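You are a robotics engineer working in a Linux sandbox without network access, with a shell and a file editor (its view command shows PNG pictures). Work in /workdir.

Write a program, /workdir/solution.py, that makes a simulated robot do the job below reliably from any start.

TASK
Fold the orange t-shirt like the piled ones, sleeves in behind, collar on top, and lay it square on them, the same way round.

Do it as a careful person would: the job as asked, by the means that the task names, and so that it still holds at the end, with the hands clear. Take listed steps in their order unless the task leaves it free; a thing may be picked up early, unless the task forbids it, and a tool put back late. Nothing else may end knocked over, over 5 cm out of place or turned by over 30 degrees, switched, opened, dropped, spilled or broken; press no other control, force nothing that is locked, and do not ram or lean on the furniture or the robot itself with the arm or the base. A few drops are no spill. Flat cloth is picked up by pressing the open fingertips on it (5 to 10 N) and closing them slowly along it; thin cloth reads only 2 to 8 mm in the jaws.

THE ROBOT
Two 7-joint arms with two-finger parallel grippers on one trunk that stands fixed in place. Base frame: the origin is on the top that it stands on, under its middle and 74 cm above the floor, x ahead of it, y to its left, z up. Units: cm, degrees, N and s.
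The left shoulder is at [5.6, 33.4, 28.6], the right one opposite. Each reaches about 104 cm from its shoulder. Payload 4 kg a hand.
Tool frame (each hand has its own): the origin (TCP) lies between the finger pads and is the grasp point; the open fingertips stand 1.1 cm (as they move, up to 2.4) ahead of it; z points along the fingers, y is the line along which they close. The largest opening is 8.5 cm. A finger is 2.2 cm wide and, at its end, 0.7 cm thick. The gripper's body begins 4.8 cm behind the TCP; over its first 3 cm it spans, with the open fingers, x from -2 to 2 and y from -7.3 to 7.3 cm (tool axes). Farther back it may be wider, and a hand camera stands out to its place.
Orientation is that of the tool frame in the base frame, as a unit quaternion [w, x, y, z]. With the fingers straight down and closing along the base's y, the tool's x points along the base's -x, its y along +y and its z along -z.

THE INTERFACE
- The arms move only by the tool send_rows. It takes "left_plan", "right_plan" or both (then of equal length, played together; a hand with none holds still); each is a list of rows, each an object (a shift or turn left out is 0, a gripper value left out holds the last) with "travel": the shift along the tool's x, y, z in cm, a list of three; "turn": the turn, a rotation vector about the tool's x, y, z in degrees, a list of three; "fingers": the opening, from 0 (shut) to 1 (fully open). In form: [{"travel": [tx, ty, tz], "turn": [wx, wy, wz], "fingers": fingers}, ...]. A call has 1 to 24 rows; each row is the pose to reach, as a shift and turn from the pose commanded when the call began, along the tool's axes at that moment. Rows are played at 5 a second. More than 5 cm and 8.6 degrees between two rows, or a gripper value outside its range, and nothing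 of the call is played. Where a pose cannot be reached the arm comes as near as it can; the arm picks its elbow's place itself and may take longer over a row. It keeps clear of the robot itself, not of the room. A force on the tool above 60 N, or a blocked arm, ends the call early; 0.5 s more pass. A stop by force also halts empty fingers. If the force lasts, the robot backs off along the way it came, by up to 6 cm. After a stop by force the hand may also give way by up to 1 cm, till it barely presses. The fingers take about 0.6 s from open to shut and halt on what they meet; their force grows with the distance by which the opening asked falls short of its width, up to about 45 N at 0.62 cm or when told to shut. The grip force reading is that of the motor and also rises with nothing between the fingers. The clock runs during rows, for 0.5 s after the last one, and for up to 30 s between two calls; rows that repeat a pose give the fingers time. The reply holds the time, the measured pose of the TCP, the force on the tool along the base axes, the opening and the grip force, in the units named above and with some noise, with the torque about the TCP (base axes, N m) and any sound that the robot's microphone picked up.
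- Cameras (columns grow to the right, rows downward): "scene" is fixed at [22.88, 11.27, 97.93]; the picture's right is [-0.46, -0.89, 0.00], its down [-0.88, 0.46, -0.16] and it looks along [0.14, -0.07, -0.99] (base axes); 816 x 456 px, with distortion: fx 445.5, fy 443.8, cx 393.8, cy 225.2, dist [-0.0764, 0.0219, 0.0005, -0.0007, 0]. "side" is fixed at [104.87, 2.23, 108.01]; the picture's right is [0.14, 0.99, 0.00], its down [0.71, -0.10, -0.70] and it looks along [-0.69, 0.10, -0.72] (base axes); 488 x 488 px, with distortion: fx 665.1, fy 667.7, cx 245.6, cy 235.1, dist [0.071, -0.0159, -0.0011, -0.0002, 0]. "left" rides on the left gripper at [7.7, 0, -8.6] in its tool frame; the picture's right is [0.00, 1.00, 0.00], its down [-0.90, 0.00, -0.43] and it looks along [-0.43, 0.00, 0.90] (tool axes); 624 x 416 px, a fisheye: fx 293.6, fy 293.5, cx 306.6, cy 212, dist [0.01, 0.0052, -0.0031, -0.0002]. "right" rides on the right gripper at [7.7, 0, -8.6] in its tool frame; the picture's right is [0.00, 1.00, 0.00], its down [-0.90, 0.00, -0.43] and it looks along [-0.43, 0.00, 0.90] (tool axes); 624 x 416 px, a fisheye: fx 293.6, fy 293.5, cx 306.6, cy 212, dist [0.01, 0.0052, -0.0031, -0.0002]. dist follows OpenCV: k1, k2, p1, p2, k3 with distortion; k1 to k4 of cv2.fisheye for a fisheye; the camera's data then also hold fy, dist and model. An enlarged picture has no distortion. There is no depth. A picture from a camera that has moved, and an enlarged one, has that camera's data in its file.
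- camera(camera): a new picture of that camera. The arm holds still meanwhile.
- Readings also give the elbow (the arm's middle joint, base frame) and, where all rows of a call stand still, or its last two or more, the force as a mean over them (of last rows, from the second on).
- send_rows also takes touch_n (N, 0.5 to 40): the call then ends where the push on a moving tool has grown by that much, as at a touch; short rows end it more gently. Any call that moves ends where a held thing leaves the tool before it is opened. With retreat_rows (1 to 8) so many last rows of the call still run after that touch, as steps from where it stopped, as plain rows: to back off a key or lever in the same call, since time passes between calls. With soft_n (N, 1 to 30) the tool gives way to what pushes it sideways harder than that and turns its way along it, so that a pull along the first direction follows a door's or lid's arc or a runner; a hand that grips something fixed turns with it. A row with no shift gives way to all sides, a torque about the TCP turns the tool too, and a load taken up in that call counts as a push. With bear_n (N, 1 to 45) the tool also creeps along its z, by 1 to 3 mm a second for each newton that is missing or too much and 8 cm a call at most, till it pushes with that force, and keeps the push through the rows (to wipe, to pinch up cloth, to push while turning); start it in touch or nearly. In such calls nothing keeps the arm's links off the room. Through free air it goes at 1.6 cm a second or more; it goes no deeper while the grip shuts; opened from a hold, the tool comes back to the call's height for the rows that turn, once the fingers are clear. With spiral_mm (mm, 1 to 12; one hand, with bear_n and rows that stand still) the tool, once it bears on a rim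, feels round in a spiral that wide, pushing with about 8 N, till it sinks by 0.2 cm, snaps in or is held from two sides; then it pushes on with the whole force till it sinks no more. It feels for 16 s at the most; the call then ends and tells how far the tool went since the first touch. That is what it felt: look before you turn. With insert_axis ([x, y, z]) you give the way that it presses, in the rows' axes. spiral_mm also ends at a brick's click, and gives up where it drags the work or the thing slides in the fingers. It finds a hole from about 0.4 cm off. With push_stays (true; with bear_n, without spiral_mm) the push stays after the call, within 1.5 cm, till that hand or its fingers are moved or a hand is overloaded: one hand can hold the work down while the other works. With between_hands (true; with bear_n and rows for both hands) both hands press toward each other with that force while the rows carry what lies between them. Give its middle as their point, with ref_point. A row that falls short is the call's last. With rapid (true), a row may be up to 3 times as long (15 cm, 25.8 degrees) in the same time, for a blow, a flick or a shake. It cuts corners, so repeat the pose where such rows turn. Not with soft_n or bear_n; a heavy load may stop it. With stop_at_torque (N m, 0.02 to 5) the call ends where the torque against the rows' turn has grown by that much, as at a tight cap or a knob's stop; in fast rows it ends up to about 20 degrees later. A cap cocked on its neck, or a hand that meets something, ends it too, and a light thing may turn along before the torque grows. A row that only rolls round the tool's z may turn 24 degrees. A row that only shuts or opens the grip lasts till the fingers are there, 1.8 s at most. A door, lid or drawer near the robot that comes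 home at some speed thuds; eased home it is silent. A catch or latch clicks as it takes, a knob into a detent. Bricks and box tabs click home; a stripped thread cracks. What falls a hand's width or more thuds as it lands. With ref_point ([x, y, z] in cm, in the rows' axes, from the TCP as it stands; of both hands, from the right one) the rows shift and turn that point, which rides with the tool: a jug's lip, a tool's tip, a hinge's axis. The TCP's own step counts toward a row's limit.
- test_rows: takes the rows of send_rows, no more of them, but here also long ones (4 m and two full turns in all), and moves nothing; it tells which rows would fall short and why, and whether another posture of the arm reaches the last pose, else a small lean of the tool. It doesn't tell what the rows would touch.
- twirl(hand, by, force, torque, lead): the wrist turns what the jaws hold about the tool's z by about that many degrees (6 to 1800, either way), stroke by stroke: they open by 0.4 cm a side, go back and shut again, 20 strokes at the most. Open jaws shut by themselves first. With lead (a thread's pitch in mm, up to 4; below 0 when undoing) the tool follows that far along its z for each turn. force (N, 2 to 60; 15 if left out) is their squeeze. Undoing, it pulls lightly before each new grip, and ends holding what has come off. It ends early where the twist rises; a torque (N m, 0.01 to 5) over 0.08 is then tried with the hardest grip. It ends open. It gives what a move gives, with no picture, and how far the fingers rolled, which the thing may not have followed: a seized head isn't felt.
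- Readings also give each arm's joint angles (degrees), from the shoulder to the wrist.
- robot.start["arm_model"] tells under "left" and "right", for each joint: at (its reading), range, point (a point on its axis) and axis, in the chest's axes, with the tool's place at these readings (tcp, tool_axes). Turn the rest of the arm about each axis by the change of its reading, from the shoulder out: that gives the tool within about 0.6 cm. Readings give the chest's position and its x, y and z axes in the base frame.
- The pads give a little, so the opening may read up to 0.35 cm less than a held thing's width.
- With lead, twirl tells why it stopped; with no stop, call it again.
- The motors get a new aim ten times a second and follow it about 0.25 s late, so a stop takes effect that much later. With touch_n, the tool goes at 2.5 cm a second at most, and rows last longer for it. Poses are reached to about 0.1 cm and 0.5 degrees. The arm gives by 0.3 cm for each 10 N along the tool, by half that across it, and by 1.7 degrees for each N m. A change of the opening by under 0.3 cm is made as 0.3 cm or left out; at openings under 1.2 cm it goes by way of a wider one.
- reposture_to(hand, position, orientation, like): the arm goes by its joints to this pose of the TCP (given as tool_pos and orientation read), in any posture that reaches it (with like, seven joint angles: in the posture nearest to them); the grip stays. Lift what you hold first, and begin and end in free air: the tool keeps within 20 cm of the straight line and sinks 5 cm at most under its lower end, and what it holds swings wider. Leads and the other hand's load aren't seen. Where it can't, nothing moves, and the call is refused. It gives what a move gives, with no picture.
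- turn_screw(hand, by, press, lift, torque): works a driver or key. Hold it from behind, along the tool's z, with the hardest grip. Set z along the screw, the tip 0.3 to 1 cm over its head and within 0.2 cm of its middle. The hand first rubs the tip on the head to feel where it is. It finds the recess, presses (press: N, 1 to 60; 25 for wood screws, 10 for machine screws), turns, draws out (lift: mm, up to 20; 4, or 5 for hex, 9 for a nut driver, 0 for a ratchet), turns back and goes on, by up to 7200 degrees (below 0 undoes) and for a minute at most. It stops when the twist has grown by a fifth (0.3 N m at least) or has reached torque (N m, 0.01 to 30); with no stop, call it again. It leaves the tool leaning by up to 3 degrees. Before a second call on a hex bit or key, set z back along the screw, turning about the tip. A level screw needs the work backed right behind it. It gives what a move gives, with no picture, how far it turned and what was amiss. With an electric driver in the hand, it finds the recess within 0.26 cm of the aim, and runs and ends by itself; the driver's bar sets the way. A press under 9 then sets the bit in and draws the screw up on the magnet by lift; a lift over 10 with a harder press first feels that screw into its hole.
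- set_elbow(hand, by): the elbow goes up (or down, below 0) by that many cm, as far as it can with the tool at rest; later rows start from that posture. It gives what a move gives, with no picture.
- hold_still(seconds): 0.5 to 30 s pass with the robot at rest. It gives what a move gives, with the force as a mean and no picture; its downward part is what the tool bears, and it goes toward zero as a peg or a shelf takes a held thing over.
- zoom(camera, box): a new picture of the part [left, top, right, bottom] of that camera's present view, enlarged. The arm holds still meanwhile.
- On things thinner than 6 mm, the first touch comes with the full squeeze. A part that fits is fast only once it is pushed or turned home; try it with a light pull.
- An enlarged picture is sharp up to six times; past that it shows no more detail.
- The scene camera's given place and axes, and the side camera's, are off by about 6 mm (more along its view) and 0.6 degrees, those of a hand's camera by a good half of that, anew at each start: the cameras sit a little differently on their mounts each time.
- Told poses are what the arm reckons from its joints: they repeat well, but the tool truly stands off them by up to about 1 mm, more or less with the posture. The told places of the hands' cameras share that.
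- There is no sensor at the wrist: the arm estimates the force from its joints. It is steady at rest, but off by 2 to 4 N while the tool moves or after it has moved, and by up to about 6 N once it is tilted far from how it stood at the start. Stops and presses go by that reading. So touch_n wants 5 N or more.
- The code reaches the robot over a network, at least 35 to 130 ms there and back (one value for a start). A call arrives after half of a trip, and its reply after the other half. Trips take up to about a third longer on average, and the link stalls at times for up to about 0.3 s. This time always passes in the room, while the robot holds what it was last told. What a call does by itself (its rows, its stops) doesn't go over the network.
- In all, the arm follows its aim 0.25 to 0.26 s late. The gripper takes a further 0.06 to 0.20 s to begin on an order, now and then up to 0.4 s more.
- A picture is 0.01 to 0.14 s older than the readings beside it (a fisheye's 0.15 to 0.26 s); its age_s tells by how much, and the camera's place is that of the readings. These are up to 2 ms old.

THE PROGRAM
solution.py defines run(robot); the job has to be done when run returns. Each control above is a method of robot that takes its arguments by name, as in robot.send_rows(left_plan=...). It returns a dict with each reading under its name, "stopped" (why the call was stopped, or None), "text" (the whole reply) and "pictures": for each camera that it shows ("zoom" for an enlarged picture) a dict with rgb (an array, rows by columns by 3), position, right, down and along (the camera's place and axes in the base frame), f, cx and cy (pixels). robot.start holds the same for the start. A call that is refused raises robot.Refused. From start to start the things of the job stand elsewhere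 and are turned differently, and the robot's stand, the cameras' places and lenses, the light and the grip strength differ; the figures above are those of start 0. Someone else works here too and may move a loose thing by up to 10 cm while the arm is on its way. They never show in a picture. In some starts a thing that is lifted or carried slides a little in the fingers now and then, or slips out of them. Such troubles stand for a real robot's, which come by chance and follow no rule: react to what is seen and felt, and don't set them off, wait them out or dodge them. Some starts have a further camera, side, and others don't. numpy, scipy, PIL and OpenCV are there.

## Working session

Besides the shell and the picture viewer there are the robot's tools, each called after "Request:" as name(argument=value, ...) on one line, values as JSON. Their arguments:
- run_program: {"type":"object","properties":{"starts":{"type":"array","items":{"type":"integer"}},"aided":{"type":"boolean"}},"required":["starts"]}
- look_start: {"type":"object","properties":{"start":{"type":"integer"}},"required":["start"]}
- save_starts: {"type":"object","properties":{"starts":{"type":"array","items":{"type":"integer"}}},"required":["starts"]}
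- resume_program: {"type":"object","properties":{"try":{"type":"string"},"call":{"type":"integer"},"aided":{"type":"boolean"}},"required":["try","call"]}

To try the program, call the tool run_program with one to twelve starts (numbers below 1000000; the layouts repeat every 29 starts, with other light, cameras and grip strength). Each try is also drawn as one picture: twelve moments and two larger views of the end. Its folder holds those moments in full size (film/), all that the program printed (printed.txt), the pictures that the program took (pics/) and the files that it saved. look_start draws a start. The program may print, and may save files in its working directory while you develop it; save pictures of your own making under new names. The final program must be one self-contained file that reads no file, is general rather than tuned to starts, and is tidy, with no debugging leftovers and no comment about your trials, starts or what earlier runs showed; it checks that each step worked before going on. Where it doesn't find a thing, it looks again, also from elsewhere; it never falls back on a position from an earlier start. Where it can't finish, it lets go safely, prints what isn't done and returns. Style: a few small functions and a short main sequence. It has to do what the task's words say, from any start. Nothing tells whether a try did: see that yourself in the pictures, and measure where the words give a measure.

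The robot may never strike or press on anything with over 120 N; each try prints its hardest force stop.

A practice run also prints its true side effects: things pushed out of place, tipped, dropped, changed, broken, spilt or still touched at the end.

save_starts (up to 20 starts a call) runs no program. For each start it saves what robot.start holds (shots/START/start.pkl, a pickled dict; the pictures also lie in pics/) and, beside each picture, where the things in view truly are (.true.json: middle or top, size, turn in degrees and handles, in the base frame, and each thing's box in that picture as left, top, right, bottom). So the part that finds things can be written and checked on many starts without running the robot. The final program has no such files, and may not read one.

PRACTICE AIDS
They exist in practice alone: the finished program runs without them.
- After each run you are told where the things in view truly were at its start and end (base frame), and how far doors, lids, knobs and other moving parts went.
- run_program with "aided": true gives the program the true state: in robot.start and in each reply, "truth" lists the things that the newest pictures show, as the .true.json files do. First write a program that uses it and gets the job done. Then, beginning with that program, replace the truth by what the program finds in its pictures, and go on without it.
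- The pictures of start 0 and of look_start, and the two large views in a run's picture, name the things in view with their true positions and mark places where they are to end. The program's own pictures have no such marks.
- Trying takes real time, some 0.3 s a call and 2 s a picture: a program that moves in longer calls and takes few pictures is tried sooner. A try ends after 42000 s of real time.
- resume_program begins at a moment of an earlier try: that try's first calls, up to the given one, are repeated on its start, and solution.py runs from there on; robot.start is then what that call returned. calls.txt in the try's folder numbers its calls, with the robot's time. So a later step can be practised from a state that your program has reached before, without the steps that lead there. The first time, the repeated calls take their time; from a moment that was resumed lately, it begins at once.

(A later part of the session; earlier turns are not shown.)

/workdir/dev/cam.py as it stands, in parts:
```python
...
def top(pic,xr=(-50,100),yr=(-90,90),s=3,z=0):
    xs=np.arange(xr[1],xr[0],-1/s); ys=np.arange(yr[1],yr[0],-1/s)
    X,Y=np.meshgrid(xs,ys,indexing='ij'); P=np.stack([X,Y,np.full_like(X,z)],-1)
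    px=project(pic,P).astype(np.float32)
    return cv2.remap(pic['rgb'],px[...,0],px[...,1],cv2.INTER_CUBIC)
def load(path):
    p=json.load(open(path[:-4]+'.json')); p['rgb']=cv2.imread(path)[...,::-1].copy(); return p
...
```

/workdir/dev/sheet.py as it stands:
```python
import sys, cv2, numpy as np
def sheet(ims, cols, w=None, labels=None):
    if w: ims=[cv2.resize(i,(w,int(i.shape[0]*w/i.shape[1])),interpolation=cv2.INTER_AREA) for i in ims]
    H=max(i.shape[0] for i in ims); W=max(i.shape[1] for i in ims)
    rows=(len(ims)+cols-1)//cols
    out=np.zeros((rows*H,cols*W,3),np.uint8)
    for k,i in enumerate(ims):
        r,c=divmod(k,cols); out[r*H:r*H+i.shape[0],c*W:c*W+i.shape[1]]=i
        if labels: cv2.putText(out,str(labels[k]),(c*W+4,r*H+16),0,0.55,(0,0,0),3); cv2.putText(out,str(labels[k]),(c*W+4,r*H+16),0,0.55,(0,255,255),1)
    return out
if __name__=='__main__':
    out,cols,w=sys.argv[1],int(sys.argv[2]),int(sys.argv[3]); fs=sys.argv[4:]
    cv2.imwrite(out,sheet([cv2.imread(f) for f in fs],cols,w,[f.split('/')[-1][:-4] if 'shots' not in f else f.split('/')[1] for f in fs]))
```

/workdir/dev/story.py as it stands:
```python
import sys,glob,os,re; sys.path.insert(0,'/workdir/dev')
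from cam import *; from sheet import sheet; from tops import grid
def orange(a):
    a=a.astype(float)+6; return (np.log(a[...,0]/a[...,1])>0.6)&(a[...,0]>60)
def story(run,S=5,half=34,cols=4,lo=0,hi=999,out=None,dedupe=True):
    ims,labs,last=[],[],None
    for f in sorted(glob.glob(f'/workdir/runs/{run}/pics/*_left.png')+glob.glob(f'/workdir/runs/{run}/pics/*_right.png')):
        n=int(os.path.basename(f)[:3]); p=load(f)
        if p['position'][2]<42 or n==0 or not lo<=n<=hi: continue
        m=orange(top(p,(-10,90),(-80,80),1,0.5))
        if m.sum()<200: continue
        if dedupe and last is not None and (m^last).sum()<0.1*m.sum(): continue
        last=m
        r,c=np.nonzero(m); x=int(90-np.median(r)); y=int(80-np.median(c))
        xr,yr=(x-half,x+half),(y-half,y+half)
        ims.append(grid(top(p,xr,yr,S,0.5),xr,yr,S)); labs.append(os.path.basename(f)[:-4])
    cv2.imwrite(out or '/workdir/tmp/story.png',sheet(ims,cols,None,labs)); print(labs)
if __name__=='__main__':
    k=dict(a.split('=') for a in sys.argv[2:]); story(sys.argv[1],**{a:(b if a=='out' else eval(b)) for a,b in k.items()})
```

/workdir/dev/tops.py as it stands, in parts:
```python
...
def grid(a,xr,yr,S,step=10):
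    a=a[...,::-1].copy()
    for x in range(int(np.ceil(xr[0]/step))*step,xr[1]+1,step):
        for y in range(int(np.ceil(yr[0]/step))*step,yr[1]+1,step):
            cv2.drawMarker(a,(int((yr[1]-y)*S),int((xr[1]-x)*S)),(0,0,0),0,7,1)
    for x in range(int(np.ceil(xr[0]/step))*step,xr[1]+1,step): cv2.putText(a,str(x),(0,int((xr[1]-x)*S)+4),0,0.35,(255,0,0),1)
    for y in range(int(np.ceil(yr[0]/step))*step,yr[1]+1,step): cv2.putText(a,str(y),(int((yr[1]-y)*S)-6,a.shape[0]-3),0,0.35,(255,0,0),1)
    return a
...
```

View /workdir/tmp/st9.png

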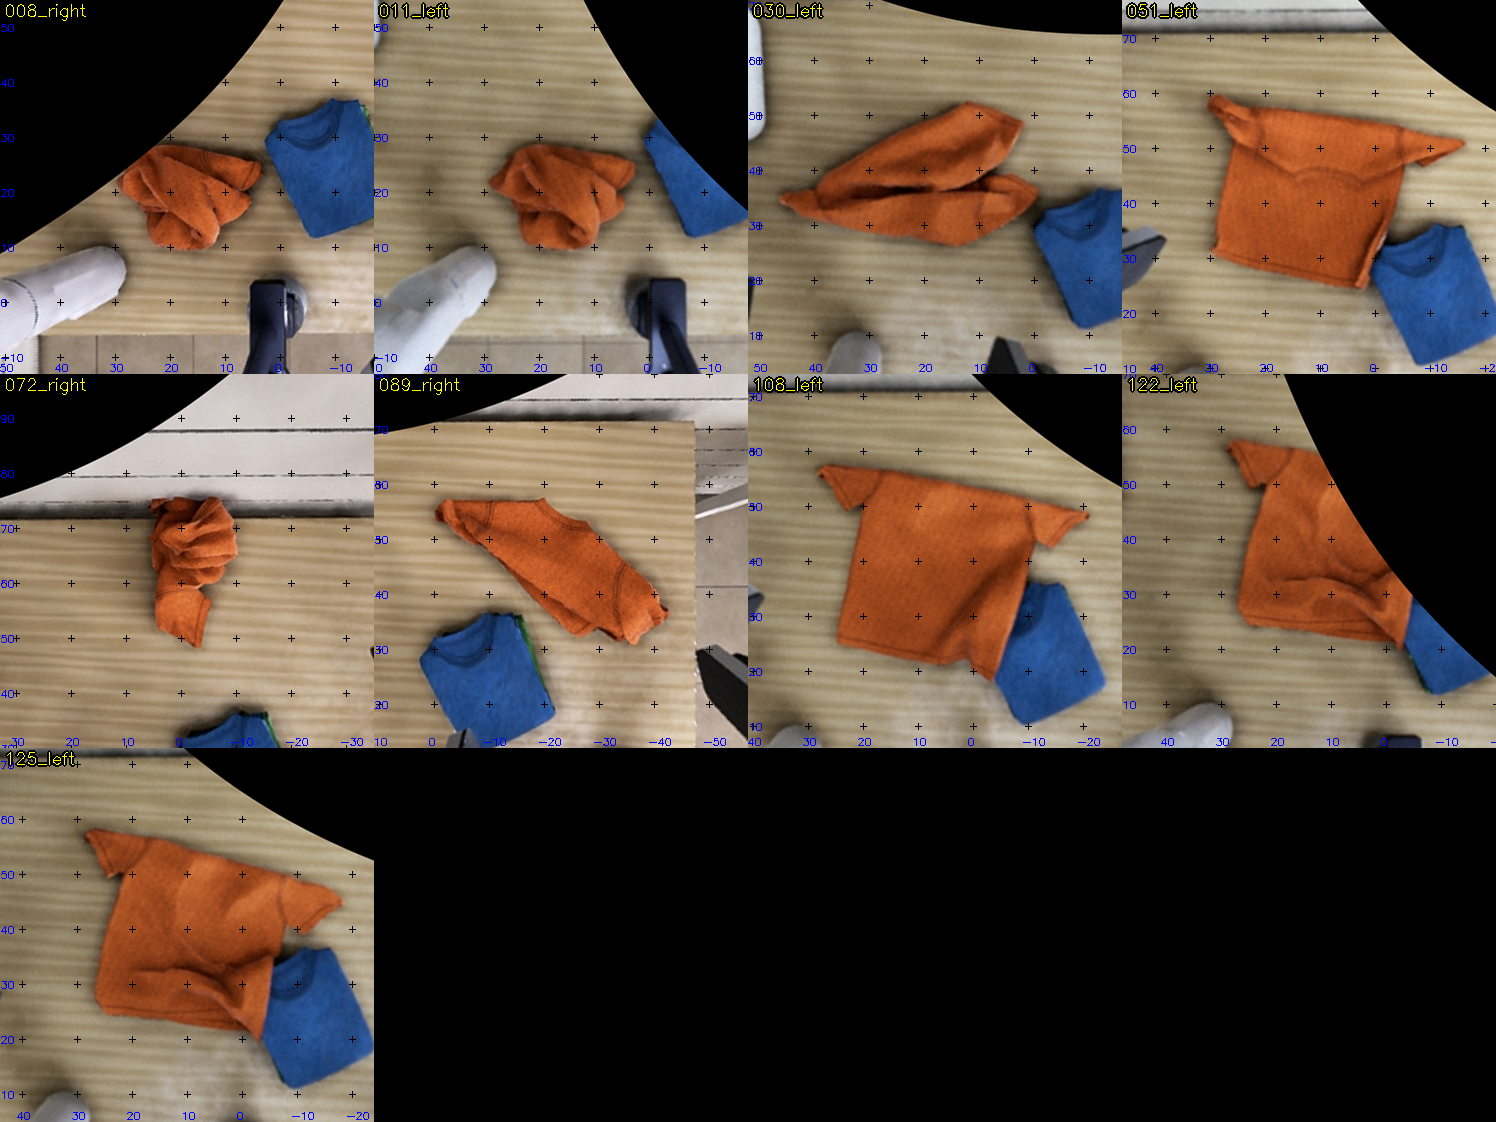

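View /workdir/tmp/st24.png

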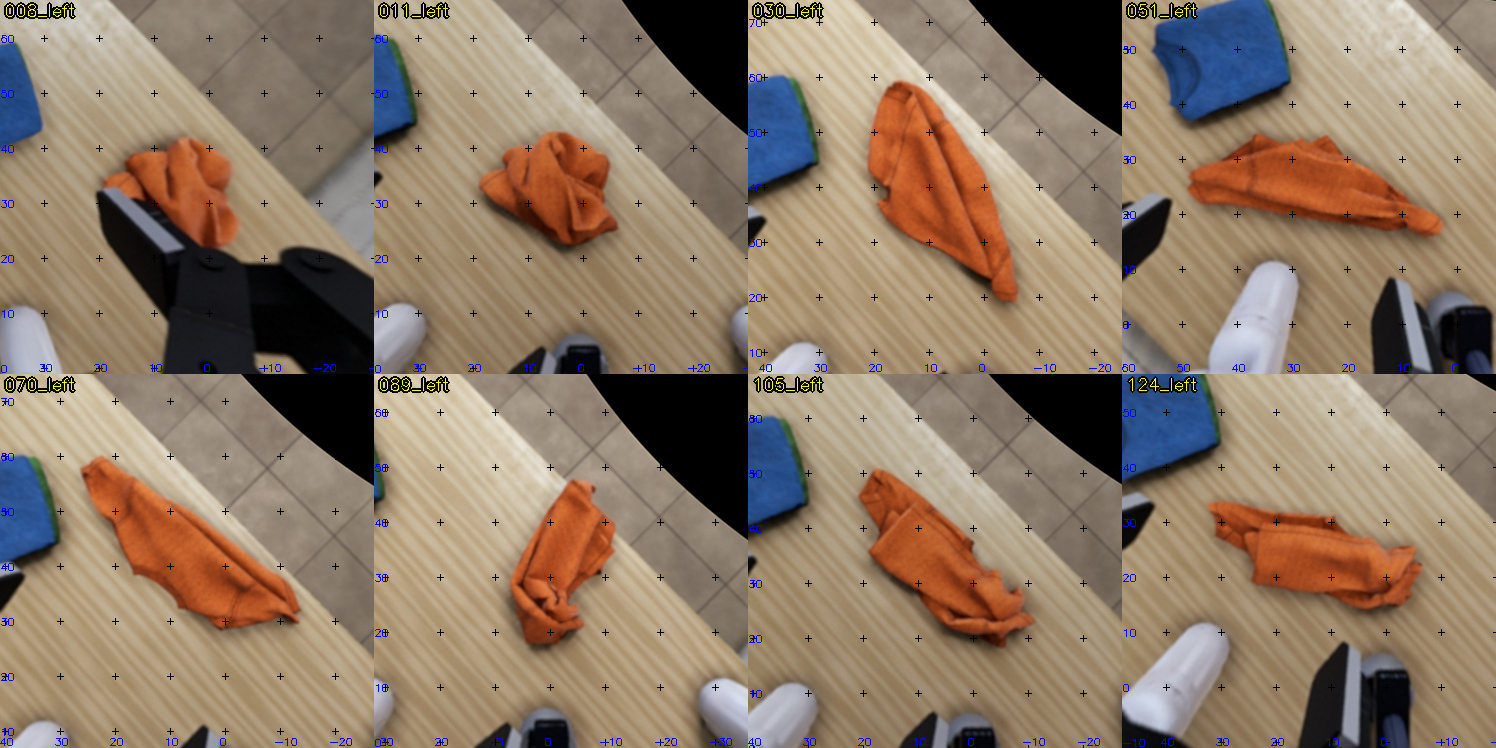

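View /workdir/tmp/st10.png

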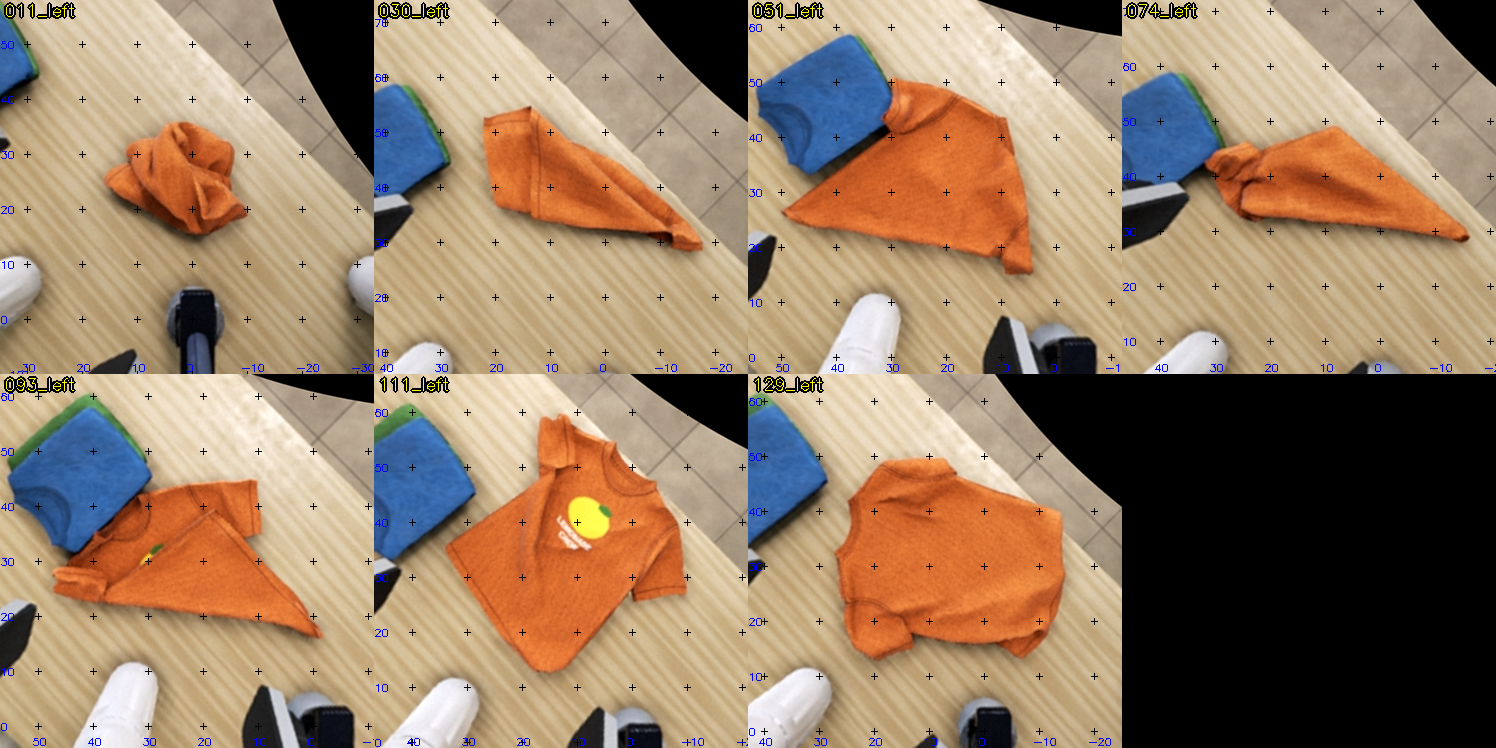

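```bash
cd /workdir; sed -i 's/>0.6)&/>0.4)\&/' dev/story.py; for s in 5 20; do python3 dev/story.py 013_start$s S=5.5 half=34 lo=9 out=tmp/st$s.png; done
```

```text
['011_right', '029_right', '050_right', '069_right', '088_right', '107_right', '125_right']
['010_right', '028_right', '050_right', '070_right', '088_right', '105_right', '120_right', '134_right']
```

View /workdir/tmp/st20.png

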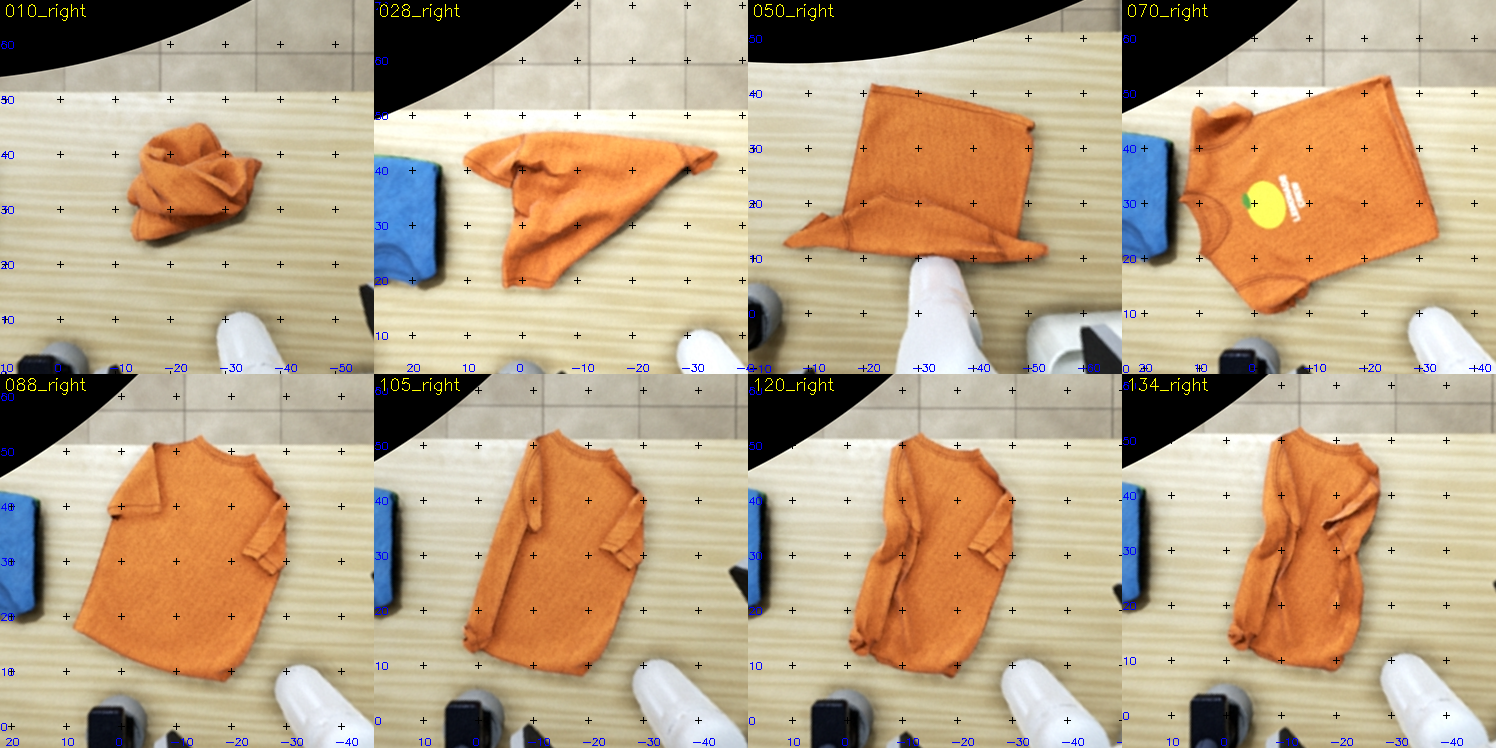

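View /workdir/tmp/st5.png

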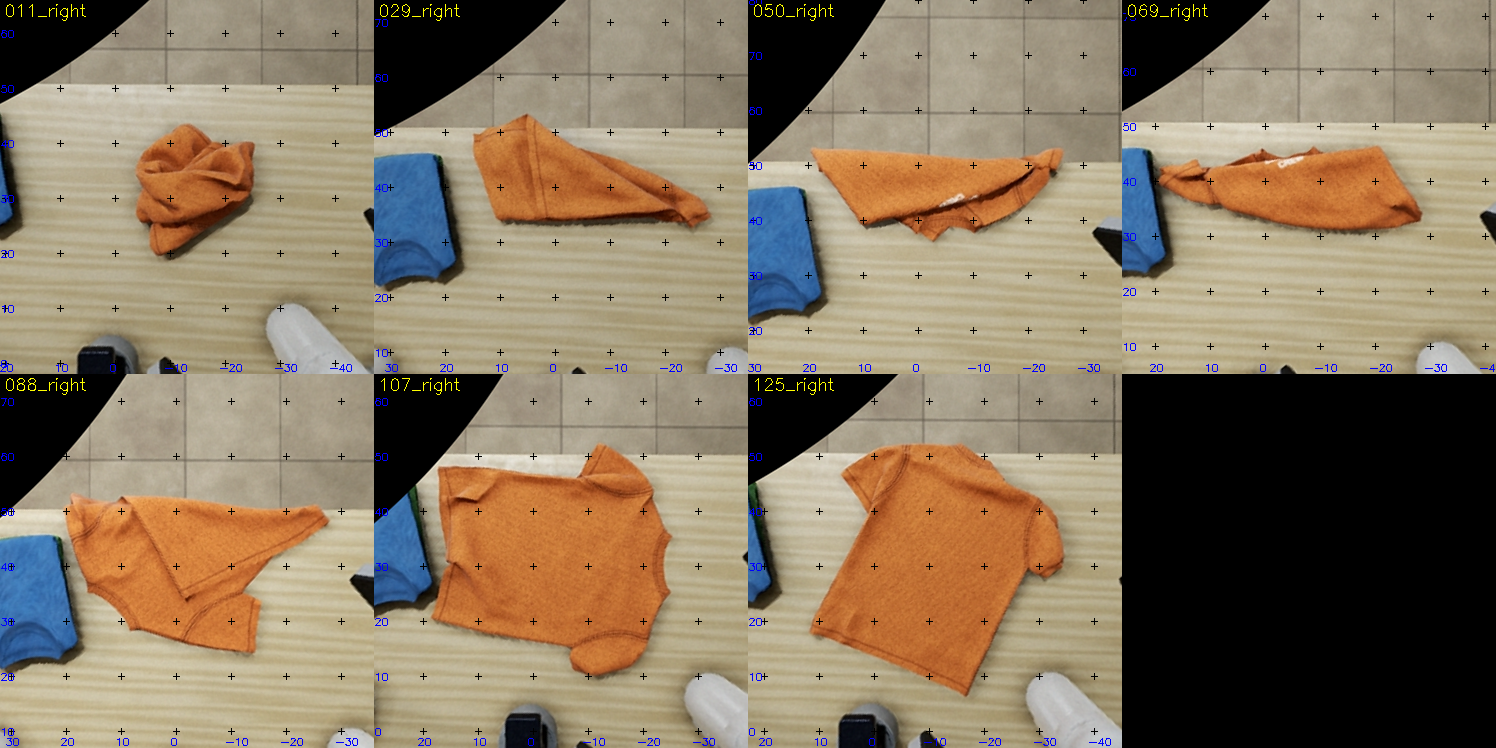

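```bash
cd /workdir; ls runs/013_start12/pics/*.png | xargs -n1 basename | tr '\n' ' '; python3 dev/sheet.py tmp/a.png 3 520 runs/013_start12/pics/{090_left,091_right,107_left,108_right,126_left,127_right}.png 2>&1 | tail -1; python3 -c "
import importlib.util as u
print([m for m in ['numba','llvmlite','cffi','torch','jax','mujoco','taichi','warp','cython','numexpr','matplotlib','skimage'] if u.find_spec(m)])"; which gcc cc clang as ld tcc rustc go node java perl; lscpu | egrep 'Model name|Flags|MHz|^CPU\(s\)' | cut -c1-1500; python3 -V
```

```text
000_left.png 000_right.png 000_scene.png 000_side.png 005_left.png 006_right.png 008_right.png 011_left.png 013_right.png 020_scene.png 021_side.png 028_left.png 030_left.png 033_right.png 039_scene.png 040_side.png 042_scene.png 043_side.png 047_right.png 050_left.png 051_right.png 058_scene.png 059_side.png 063_scene.png 064_side.png 068_left.png 071_left.png 072_right.png 079_scene.png 080_side.png 082_scene.png 083_side.png 087_left.png 089_left.png 091_left.png 092_right.png 100_scene.png 101_side.png 104_left.png 107_left.png 109_left.png 110_right.png 117_scene.png 118_side.png 121_left.png 123_left.png 126_left.png 127_right.png 134_scene.png 135_side.png 138_left.png 140_right.png 143_left.png 144_right.png 151_scene.png 152_side.png 154_scene.png 155_side.png AttributeError: 'NoneType' object has no attribute 'shape'
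['mujoco']
Python 3.13.15which: no gcc in (/usr/local/sbin:/usr/local/bin:/usr/sbin:/usr/bin:/sbin:/bin)
which: no cc in (/usr/local/sbin:/usr/local/bin:/usr/sbin:/usr/bin:/sbin:/bin)
which: no clang in (/usr/local/sbin:/usr/local/bin:/usr/sbin:/usr/bin:/sbin:/bin)
which: no as in (/usr/local/sbin:/usr/local/bin:/usr/sbin:/usr/bin:/sbin:/bin)
which: no ld in (/usr/local/sbin:/usr/local/bin:/usr/sbin:/usr/bin:/sbin:/bin)
which: no tcc in (/usr/local/sbin:/usr/local/bin:/usr/sbin:/usr/bin:/sbin:/bin)
which: no rustc in (/usr/local/sbin:/usr/local/bin:/usr/sbin:/usr/bin:/sbin:/bin)
which: no go in (/usr/local/sbin:/usr/local/bin:/usr/sbin:/usr/bin:/sbin:/bin)
which: no node in (/usr/local/sbin:/usr/local/bin:/usr/sbin:/usr/bin:/sbin:/bin)
which: no java in (/usr/local/sbin:/usr/local/bin:/usr/sbin:/usr/bin:/sbin:/bin)
which: no perl in (/usr/local/sbin:/usr/local/bin:/usr/sbin:/usr/bin:/sbin:/bin)
bash: lscpu: command not found
```

View /workdir/tmp/a.png

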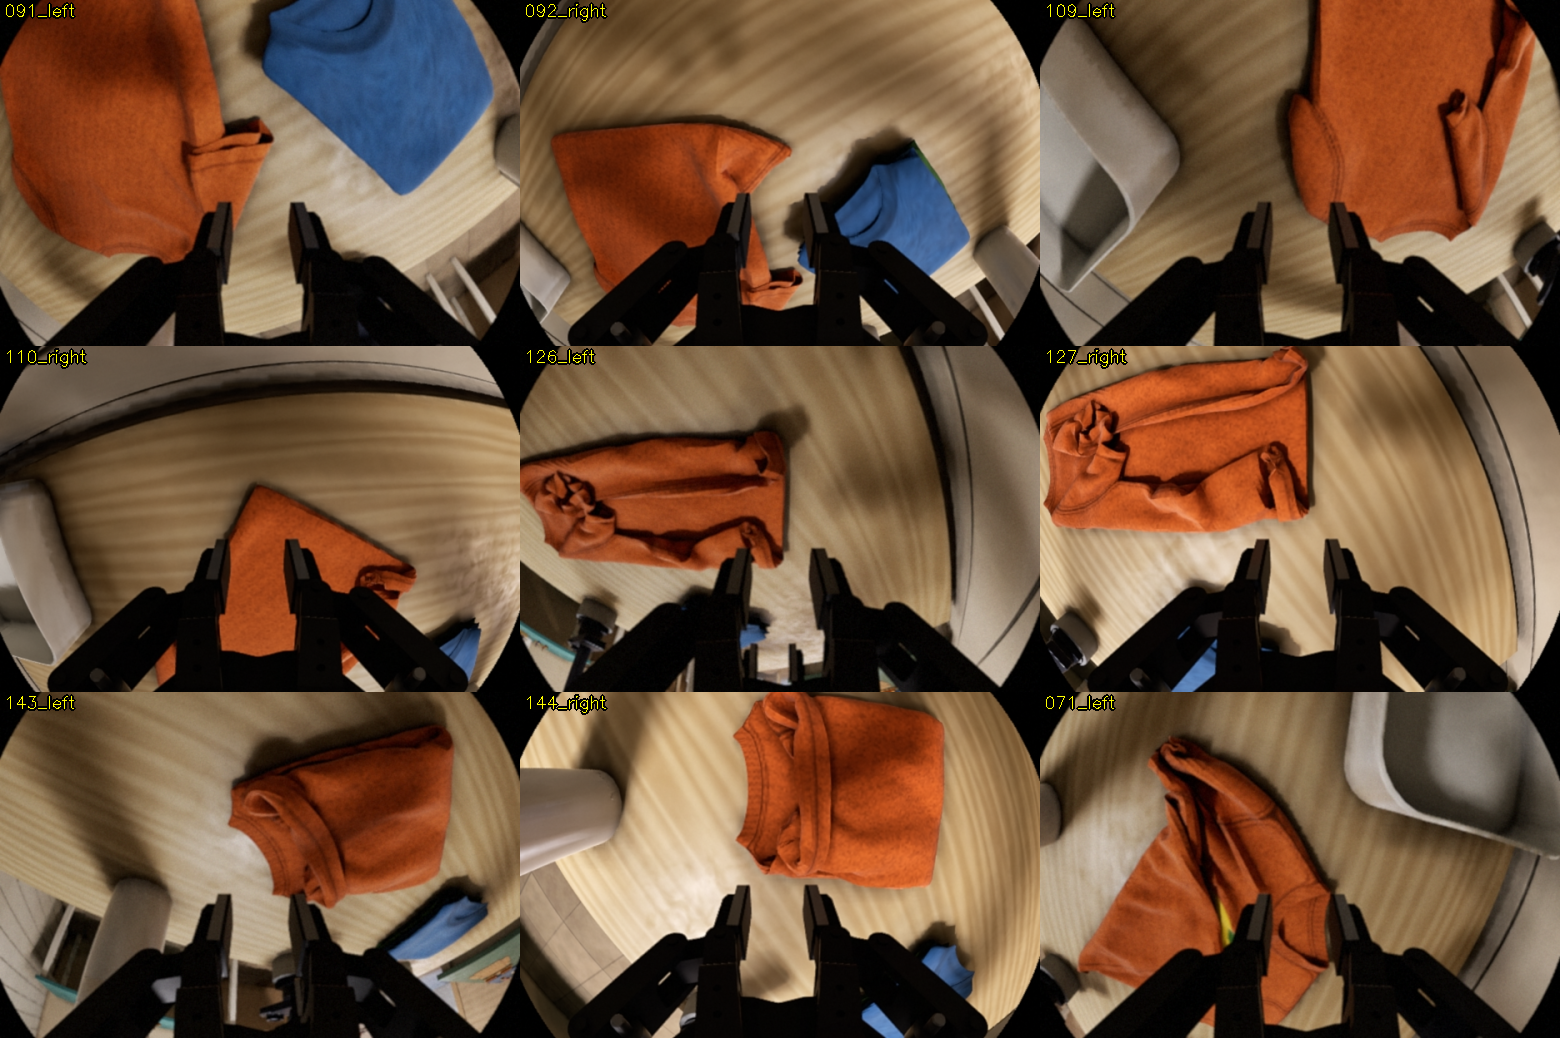

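```bash
cd /workdir; ls runs/013_start5/pics/*.png | xargs -n1 basename | tr '\n' ' ' | cut -c400-; python3 - <<'E'
import sys; sys.path.insert(0,'dev')
from cam import *; from sheet import sheet; from tops import grid
L=[('013_start5/pics/107_right',(17,49),(-8,24)),('013_start5/pics/125_right',(4,36),(-22,10)),('013_start20/pics/070_right',(20,54),(-42,-10)),('013_start20/pics/105_right',(4,36),(-24,8)),
('013_start12/pics/104_left',(28,60),(-8,24)),('013_start12/pics/121_left',(16,48),(4,36))]
ims=[]
for f,xr,yr in L:
    p=load('runs/'+f+'.png'); ims.append(grid(top(p,xr,yr,15,0.5),xr,yr,15))
cv2.imwrite('tmp/a.png',sheet(ims,3,None,[l[0] for l in L]))
E
```

```text
ne.png 081_side.png 084_scene.png 085_side.png 088_right.png 091_left.png 092_right.png 100_scene.png 101_side.png 103_scene.png 104_side.png 107_right.png 110_left.png 111_right.png 118_scene.png 119_side.png 121_scene.png 122_side.png 125_right.png 127_right.png 130_left.png 131_right.png 138_scene.png 139_side.png 
```

View /workdir/tmp/a.png

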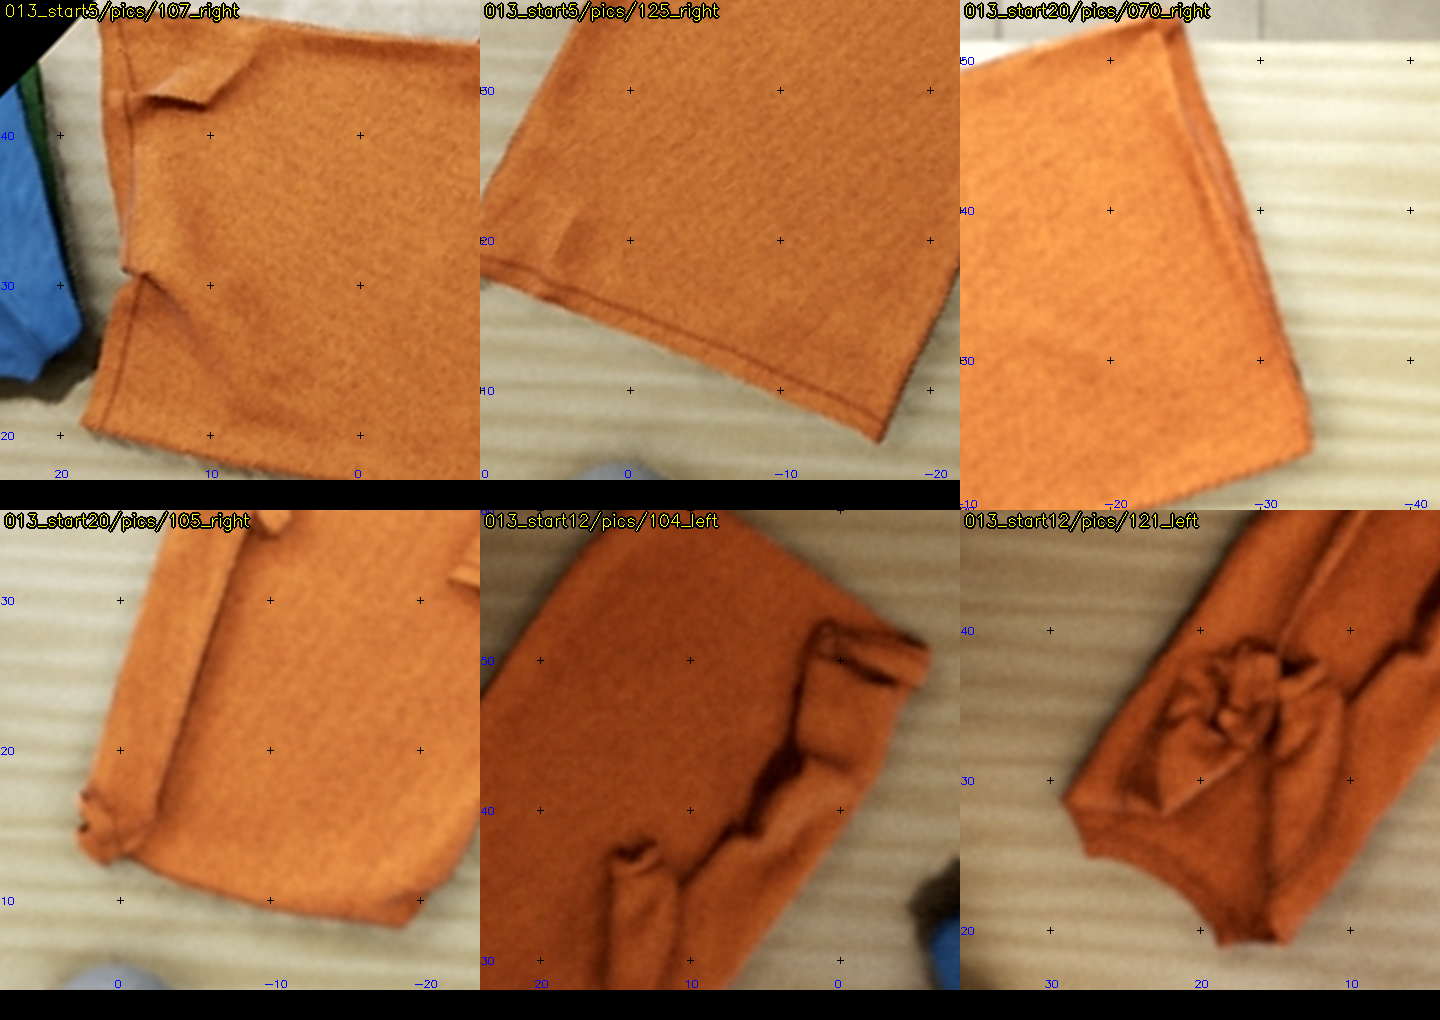

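```bash
cd /workdir; for r in 003_start9 004_start9 006_start3 006_start4 008_start9 008_start38 009_start9 010_start38; do echo $r: $(ls runs/$r/pics/*.png | xargs -n1 basename | sed 's/.png//' | grep -v ^000 | tr '\n' ' '); done; cat dev/mock.py
```

```text
003_start9:
004_start9: 002_scene 003_zoom 004_zoom 006_left 012_scene 013_side 016_right
006_start3: 005_scene 006_left 007_right
006_start4: 005_scene 006_left 007_right
008_start9: 005_scene 012_left 013_side 014_scene 017_left 018_scene 027_left 028_right 029_side 030_scene 034_left 035_scene 036_right 045_left 046_right 047_side 048_scene 050_scene 051_left 052_right 055_left 056_right 059_scene
008_start38: 005_scene 011_left 012_side 013_scene 015_left 016_scene 026_left 027_right 028_side 029_scene 033_left 034_scene 035_right 044_left 045_right 046_side 047_scene 049_scene 050_left 051_right 055_left 056_right 058_scene
009_start9:
010_start38:
import sys,os,pickle,json,time,types,numpy as np,cv2
os.environ.setdefault('OMP_NUM_THREADS','1'); cv2.setNumThreads(1)
sys.path.insert(0,'/workdir/dev')
from scipy import sparse
from scipy.spatial import Delaunay
from scipy.spatial.transform import Rotation as Rot, Slerp
import cam, build
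from sheet import sheet
STAND={**{i:'A' for i in (0,1,3,7,8,10,11,13,14,16,17,19,24,28)},**{i:'B' for i in (2,4,5,6,15,18,20,21,22,23,25,26,27)},9:'C',12:'C'}
def load(*extra):
    S=types.ModuleType('S'); exec(compile(build.build(*extra),'solution.py','exec'),S.__dict__); open('/workdir/tmp/built.py','w').write(build.build(*extra)); return S
def tables(S):
    f='/workdir/tmp/tables.pkl'
    if not os.path.exists(f):
        pickle.dump({k:S.find_table([cam.load(f'/workdir/runs/011_start{n}/pics/{p}.png') for p in ('005_left','006_right')]) for k,n in (('A',290),('B',292),('C',299))},open(f,'wb'))
    return pickle.load(open(f,'rb'))
class Cloth:
    def __init__(s,S):
        half=[-1.7,-1.4+2.6j,S.NECK,S.SHOULDER,S.CUFF,-18.6+20.3j,S.ARMPIT,S.HEM]; poly=np.array(half+list(np.conj(half[:0:-1])))
        h=1.9; b=np.concatenate([p+(q-p)*np.arange(n)/n for p,q in zip(poly,np.roll(poly,-1)) for n in [max(1,round(abs(q-p)/h))]])
        P=S.xy(poly).astype(np.float32); ins=lambda z:cv2.pointPolygonTest(P,(z.real,z.imag),True)
        g=[complex(-41.5+i*h*.866,(j+.5*(i%2))*h) for i in range(30) for j in range(-15,15)]
        s.uv=np.r_[b,[z for z in g if ins(z)>1.1]]; U=S.xy(s.uv); T=Delaunay(U).simplices; s.T=T=np.array([t for t in T if ins(s.uv[t].mean())>.2])
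        ed={}
        for t in T:
            for k in range(3): ed.setdefault(tuple(sorted((t[k],t[k-1]))),[]).append(t[k-2])
        E=np.array(list(ed)); n=len(U); m=len(E)
        s.D=sparse.csr_matrix((np.r_[np.ones(m),-np.ones(m)],(np.r_[np.arange(m),np.arange(m)],np.r_[E[:,0],E[:,1]])),(m,n)); s.Dt=s.D.T.tocsr(); s.l0=np.abs(s.D@s.uv)
        K=np.zeros((n,n)); cot=lambda a,b:(a*np.conj(b)).real/abs((a*np.conj(b)).imag)
        for (i,j),o in ed.items():
            if len(o)==2:
                x0,x1,x2,x3=s.uv[[i,j,*o]]; c1,c2,c3,c4=cot(x1-x0,x2-x0),cot(x1-x0,x3-x0),cot(x0-x1,x2-x1),cot(x0-x1,x3-x1)
                A=(abs(((x1-x0)*np.conj(x2-x0)).imag)+abs(((x1-x0)*np.conj(x3-x0)).imag))/2
                k=np.array([c3+c4,c1+c2,-c1-c3,-c2-c4]); K[np.ix_([i,j,*o],[i,j,*o])]+=np.outer(k,k)/A
        s.K=sparse.csr_matrix(K*981*7.0/(h*h*.866)); s.x=np.c_[U,np.full(n,.1)]; s.v=0*s.x; s.air=np.zeros(n); s.t=0; s.f=0*s.x
        c=s.uv[T].mean(1); s.print=np.abs(c+12)<3.8; s.sg=np.sign(((s.uv[T[:,1]]-s.uv[T[:,0]]).conj()*(s.uv[T[:,2]]-s.uv[T[:,0]])).imag)
    def step(s,T,pins,floor):
        dt=1/1400; N=round(T/dt); x,v=s.x,s.v; x0=[x[i].copy() for i,_ in pins]
        for k in range(N):
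            if k%20==0: fl=floor(x)
            d=s.D@x; l=np.sqrt(np.einsum('ij,ij->i',d,d)); f=-(s.Dt@(d*(5e5*(1-s.l0/l))[:,None]))-s.K@(x+.001*v); f[:,2]-=981
            v+=dt*(f-4*v); nx=x[:,2]+dt*v[:,2]; hit=(nx<fl)
            if hit.any():
                dv=np.minimum((fl-nx)/dt,np.abs(v[:,2])+10)*hit; v[:,2]+=dv; sp=np.hypot(v[:,0],v[:,1])+1e-9; v[:,:2]*=np.maximum(0,1-.5*dv/sp)[:,None]
            for (i,p),a in zip(pins,x0): v[i]=(a+(p-a)*(k+1)/N-x[i])/dt
            x+=dt*v
        s.t+=T; s.air[x[:,2]>fl+1.5]=s.t; s.f=f
class Mock:
    class Refused(Exception): pass
    def __init__(s,S,i,name=None):
        s.S=S; s.start=pickle.load(open(f'/workdir/shots/{i%29}/start.pkl','rb')); s.st={k:v for k,v in s.start.items() if k!='pictures'}
        tr=json.load(open(f'/workdir/shots/{i%29}/pics/000_scene.true.json'))['things']; b=[t for t in tr if 'blue' in t['name']][0]
        s.top,s.foreign=tables(S)[STAND[i%29]]; S.find_table=lambda p:(s.top,s.foreign); S.from_above=s.above
        a=S.heading(b['yaw']+90); s.pile=S.Frame(complex(*b['centre'][:2]),a)
        s.c=c=Cloth(S); s.pins={}; s.film=[]; s.worst={}; s.cpu=0; s.touched=0; s.notes=[]; s.n=0
        f='/workdir/tmp/heap.pkl'
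        if not os.path.exists(f):
            z=c.uv+20; z=z*np.exp(1.1j*(1-np.abs(z)/30))*.42; c.x=np.c_[S.xy(z),.1+0*z.real]; l0=c.l0
            c.x=np.c_[S.xy(c.uv),0*z.real+.1]
            for o,d,r in ((-27,1,.3),(9j,-1j,.4),(-9,-1+.3j,.5),(-13j,1j-.6,.5)):
                F=S.Frame(o,S.unit(d)); q=F.local(c.x[:,0]+1j*c.x[:,1]); m=q.real<0
                if o==-13j: m&=c.uv.real<-22
                q=np.where(m,-q.real+1j*q.imag,q); c.x[:,:2]=S.xy(F.world(q)); c.x[m,2]+=r; c.air[m]+=1
            c.x[:,2]+=np.random.rand(len(c.x))*.3; c.step(2,[],lambda x:0*x[:,2]+.1); pickle.dump((c.x,c.air),open(f,'wb'))
        c.x,c.air=pickle.load(open(f,'rb')); c.v*=0; c.t=5; z=c.x[:,0]+1j*c.x[:,1]; z-=z.mean(); s1=z[np.argmin(np.abs(c.uv-np.conj(S.CUFF)))]
        o=tr[0]; ctr=complex(*o['centre'][:2]); tip=complex(*o['own_corners'][3][:2]); z=(z-s1)*S.unit(tip-ctr)/S.unit(s1)+tip+2*S.unit(tip-ctr); c.x[:,:2]=S.xy(z)
        s.clock=time.process_time()
    def floor(s,x):
        z=x[:,0]+1j*x[:,1]; q=s.pile.local(z); e=np.minimum(11.4-np.abs(q.real),9.4-np.abs(q.imag)); return .1+4.2*np.clip(e+1,0,1)
    def R(s,h): return Rot.from_quat(np.roll(s.st[h+'_orientation'],-1))
    def tip(s,h): return np.array(s.st[h+'_tool_pos'])+s.R(h).apply([0,0,2.4])
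    def put(s,h,p,R): s.st[h+'_tool_pos']=list(p); s.st[h+'_orientation']=list(np.roll(R.as_quat(),1))
    def begin(s): d=time.process_time()-s.clock; s.cpu+=d; s.st['time_s']+=d; s.touched+=d*bool(s.pins); s.st['stopped']=None; s.n+=1; assert s.st['time_s']<TMAX
    def end(s,**k): s.clock=time.process_time(); return dict(s.st,text='',**k)
    def reposture_to(s,hand,position,orientation,like=None):
        s.begin(); s.st[hand+'_tool_pos']=position; s.st[hand+'_orientation']=orientation; s.st['time_s']+=8; return s.end()
    def hold_still(s,seconds): s.begin(); s.advance(seconds); return s.end()
    def advance(s,T):
        s.st['time_s']+=T; s.touched+=T*bool(s.pins)
        if s.pins or np.abs(s.c.v).mean()>.15: s.c.step(T,[(i,s.tip(h)+s.R(h).apply(o)) for h,(i,o) in s.pins.items()],s.floor)
    def audit(s):
        S=s.S; B={}
        for h in S.HANDS:
            r=S.Rig.__new__(S.Rig); r.state=s.st; t=s.tip(h); r.yaw={h:S.bearing(complex(*t[:2])-S.BASE[h])}; P=r.pose(h); k,B[h]=S.posture(h,P); s.note('strain',k[0],(h,P.round()))
            s.note('wall',B[h][0,:10,0].max()+3 if s.top is tables_c else 0,h)
        s.note('clash',-S.gaps(B['left'],B['right'])[0,0],'')
    def note(s,k,v,what):
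        if v<={'strain':8,'wall':70,'clash':-1}[k]: return
        f=sys._getframe(1); st=[]
        while f:
            if f.f_code.co_filename=='solution.py' and f.f_code.co_name not in ('call','move','run','lay_flat'): st.append(f.f_code.co_name[:6])
            f=f.f_back
        k=k[0]+':'+'/'.join(st[::-1][-3:])
        if v>s.worst.get(k,(-99,))[0]: s.worst[k]=(round(float(v)),s.n,what if isinstance(what,str) else what[0][0]+str(what[1].astype(int).tolist()).replace(' ',''))
    def send_rows(s,left_plan=None,right_plan=None,touch_n=None,bear_n=None,**k):
        s.begin(); plans={h:p for h,p in (('left',left_plan),('right',right_plan)) if p}; json.dumps(plans)
        assert len({len(p) for p in plans.values()})==1 and all(len(p)<=24 for p in plans.values())
        base={h:(np.array(s.st[h+'_tool_pos']),s.R(h)) for h in plans}
        for rows in zip(*plans.values()):
            goal={}
            for h,r in zip(plans,rows):
                p0,R0=base[h]; p=p0+R0.apply(r['travel']); R=R0*Rot.from_rotvec(r['turn'],degrees=True); a=np.array(s.st[h+'_tool_pos'])
                assert np.linalg.norm(p-a)<=5 and np.degrees((s.R(h).inv()*R).magnitude())<=8.6,(p-a,np.degrees((s.R(h).inv()*R).magnitude())); goal[h]=(a,p,R)
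                if 'fingers' in r:
                    w=r['fingers']*8.5; assert 0<=w<=8.5
                    if w>1 : s.pins.pop(h,None); s.st[h+'_grip_width']=w
                    elif h not in s.pins:
                        t=p+R.apply([0,0,2.4]); q=R.inv().apply(s.c.x-t); d=np.hypot(q[:,0],q[:,1]); i=np.flatnonzero((d<1.45)&(q[:,2]>-2.5)&(q[:,2]<1.6))
                        s.st[h+'_grip_width']=.5*bool(len(i))
                        if len(i): s.pins[h]=(i,q[i]*[1,1,0]-[0,0,.3]); s.notes.append('%s@%s'%(h[0],np.unique(np.round(s.c.uv[i]/6)*6)[:4]))
            n=max(1,int(max(np.linalg.norm(p-a) for a,p,_ in goal.values())/.5)) if touch_n else 1
            for j in range(1,n+1):
                for h,(a,p,R) in goal.items(): s.put(h,a+(p-a)*j/n,R)
                s.advance(.2)
                if touch_n:
                    for h in goal:
                        t=s.tip(h); fl=s.floor(t[None])[0]
                        if t[2]<=fl+.1: s.put(h,np.array(s.st[h+'_tool_pos'])+[0,0,fl-t[2]],s.R(h)); s.st['stopped']='touch'
                        if h in s.pins and np.hypot(*s.c.f[s.pins[h][0],:2].sum(0))>1.2*981*len(s.c.x): s.st['stopped']='touch'
                    if s.st['stopped']: break
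            s.audit()
            if s.st['stopped']: break
        s.advance(.7); return s.end()
    def camera(s,camera):
        if camera in ('scene','side'): s.begin(); return s.end(pictures={})
        s.begin(); R=s.R(camera); pic={k:v for k,v in s.start['pictures'][camera].items() if k!='rgb'}
        pic.update(position=np.array(s.st[camera+'_tool_pos'])+R.apply([7.7,0,-8.6]),right=R.apply([0,1,0]),down=R.apply([-.902,0,-.431]),along=R.apply([-.431,0,.902]),x=s.c.x.copy(),air=s.c.air.copy())
        if pic['position'][2]>35:
            im=s.above(pic,.4,False)[...,::-1].copy()
            for h in s.S.HANDS: t=s.tip(h); cv2.circle(im,(int((t[1]+90)*4),int((t[0]+20)*4)),8,(0,0,0),2)
            s.film.append((im[40:360,100:620][::-1,::-1].copy(),'%d t%d'%(s.n,s.st['time_s'])))
        s.end(); return dict(pictures={camera:pic},text='',stopped=None)
    def above(s,pic,height,clip=True):
        S=s.S; im=np.where(s.top[...,None],np.uint8([190,165,120]),np.uint8([150,135,115])); C=pic['position']; c=s.c
        def px(P): q=C+(P-C)*((C[2]-height)/np.maximum(C[2]-P[...,2:],1)); return np.rint((q[...,1::-1]-[-90,-20])*4*4).astype(np.int32)
        shape=s.pile.world(np.array([-11-9j,-11+9j,9.5+9j,11+5.3j,9.3+2j,9.3-2j,11-5.3j,9.5-9j])); cv2.fillPoly(im,[px(np.c_[S.xy(shape),np.full(8,3.)])],(50,100,170),shift=2)
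        X=pic['x'][c.T]; up=np.cross(X[:,1]-X[:,0],X[:,2]-X[:,0])[:,2]*c.sg>0; Q=px(X)
        for k in np.argsort(pic['air'][c.T].mean(1)+X[:,:,2].mean(1)): cv2.fillConvexPoly(im,Q[k],(215,200,30) if up[k] and c.print[k] else (200,85,35) if up[k] else (170,72,30),shift=2)
        if clip:
            p=cam.project(pic,np.dstack([S.MAP.real,S.MAP.imag,np.full(S.MAP.shape,height)])[::2,::2]); ok=(p[...,0]>0)&(p[...,0]<624)&(p[...,1]>0)&(p[...,1]<416)&~((p[...,1]>290)&(np.abs(p[...,0]-307)<190))
            im=im*ok.repeat(2,0).repeat(2,1)[...,None]
        return im.astype(np.uint8)
def trial(i,extra=(),**consts):
    global tables_c
    S=load(*extra); S.__dict__.update(consts); m=Mock(S,i); tables_c=m.top if STAND[i%29]=='C' else None; t=time.time()
    S.print=lambda *a,**k:print(*a,**k) if k else m.notes.append(' '.join(map(str,a)))
    pw=S.plan_ways; m.costs=[]
    bc=S.broad_corner
    def bc2(scene,shirt):
        bc(scene,shirt); p=complex(*m.c.x[np.argmin(np.abs(m.c.uv-np.conj(S.CUFF)))][:2]); return S.outermost(scene,shirt,lambda r:-np.abs(r-p))
    S.broad_corner=bc2; pinch=S.pinch
    def pinch2(rig,scene,ways,*a,**k):
        m.notes.append('|%s c%.0f'%(sys._getframe(1).f_code.co_name[:6],sum(S.posture(h,w)[0].sum() for h,w in ways.items()))); return pinch(rig,scene,ways,*a,**k)
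    S.pinch=pinch2
    try: S.run(m)
    except Exception:
        import traceback; 'TMAX' in traceback.format_exc() or traceback.print_exc(limit=-4)
    print(i,STAND[i%29],'t %d held %d cpu %.0f wall %d'%(m.st['time_s'],m.touched,m.cpu,time.time()-t),' '.join(n for n in m.notes if V or '@' not in n)[:300],'\n     ',' '.join('%s=%d#%d%s'%(k,*v) for k,v in m.worst.items()),flush=True)
    cv2.imwrite(f'/workdir/tmp/mock{i}.png',sheet([f for f,_ in m.film[2:22]],4,350,[l for _,l in m.film[2:22]])); return m
V=0; TMAX=250
if __name__=='__main__':
    os.chdir('/workdir/tmp'); kw={a.split('=')[0]:eval(a.split('=')[1]) for a in sys.argv[1:] if '=' in a}; V=kw.pop('V',0)
    for a in sys.argv[1:]:
        if '=' not in a: trial(int(a),**kw)ls: cannot access 'runs/009_start9/pics/*.png': No such file or directory
basename: missing operand
Try 'basename --help' for more information.
ls: cannot access 'runs/010_start38/pics/*.png': No such file or directory
basename: missing operand
Try 'basename --help' for more information.
```

```bash
cd /workdir; python3 dev/sheet.py tmp/a.png 3 520 runs/008_start9/pics/{012_left,027_left,028_right,045_left,046_right}.png runs/008_start38/pics/{011_left,026_left,044_left,045_right}.png; python3 dev/sheet.py tmp/b.png 2 700 runs/004_start9/pics/00{3,4}_zoom.png
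```

```text
(no output)
```

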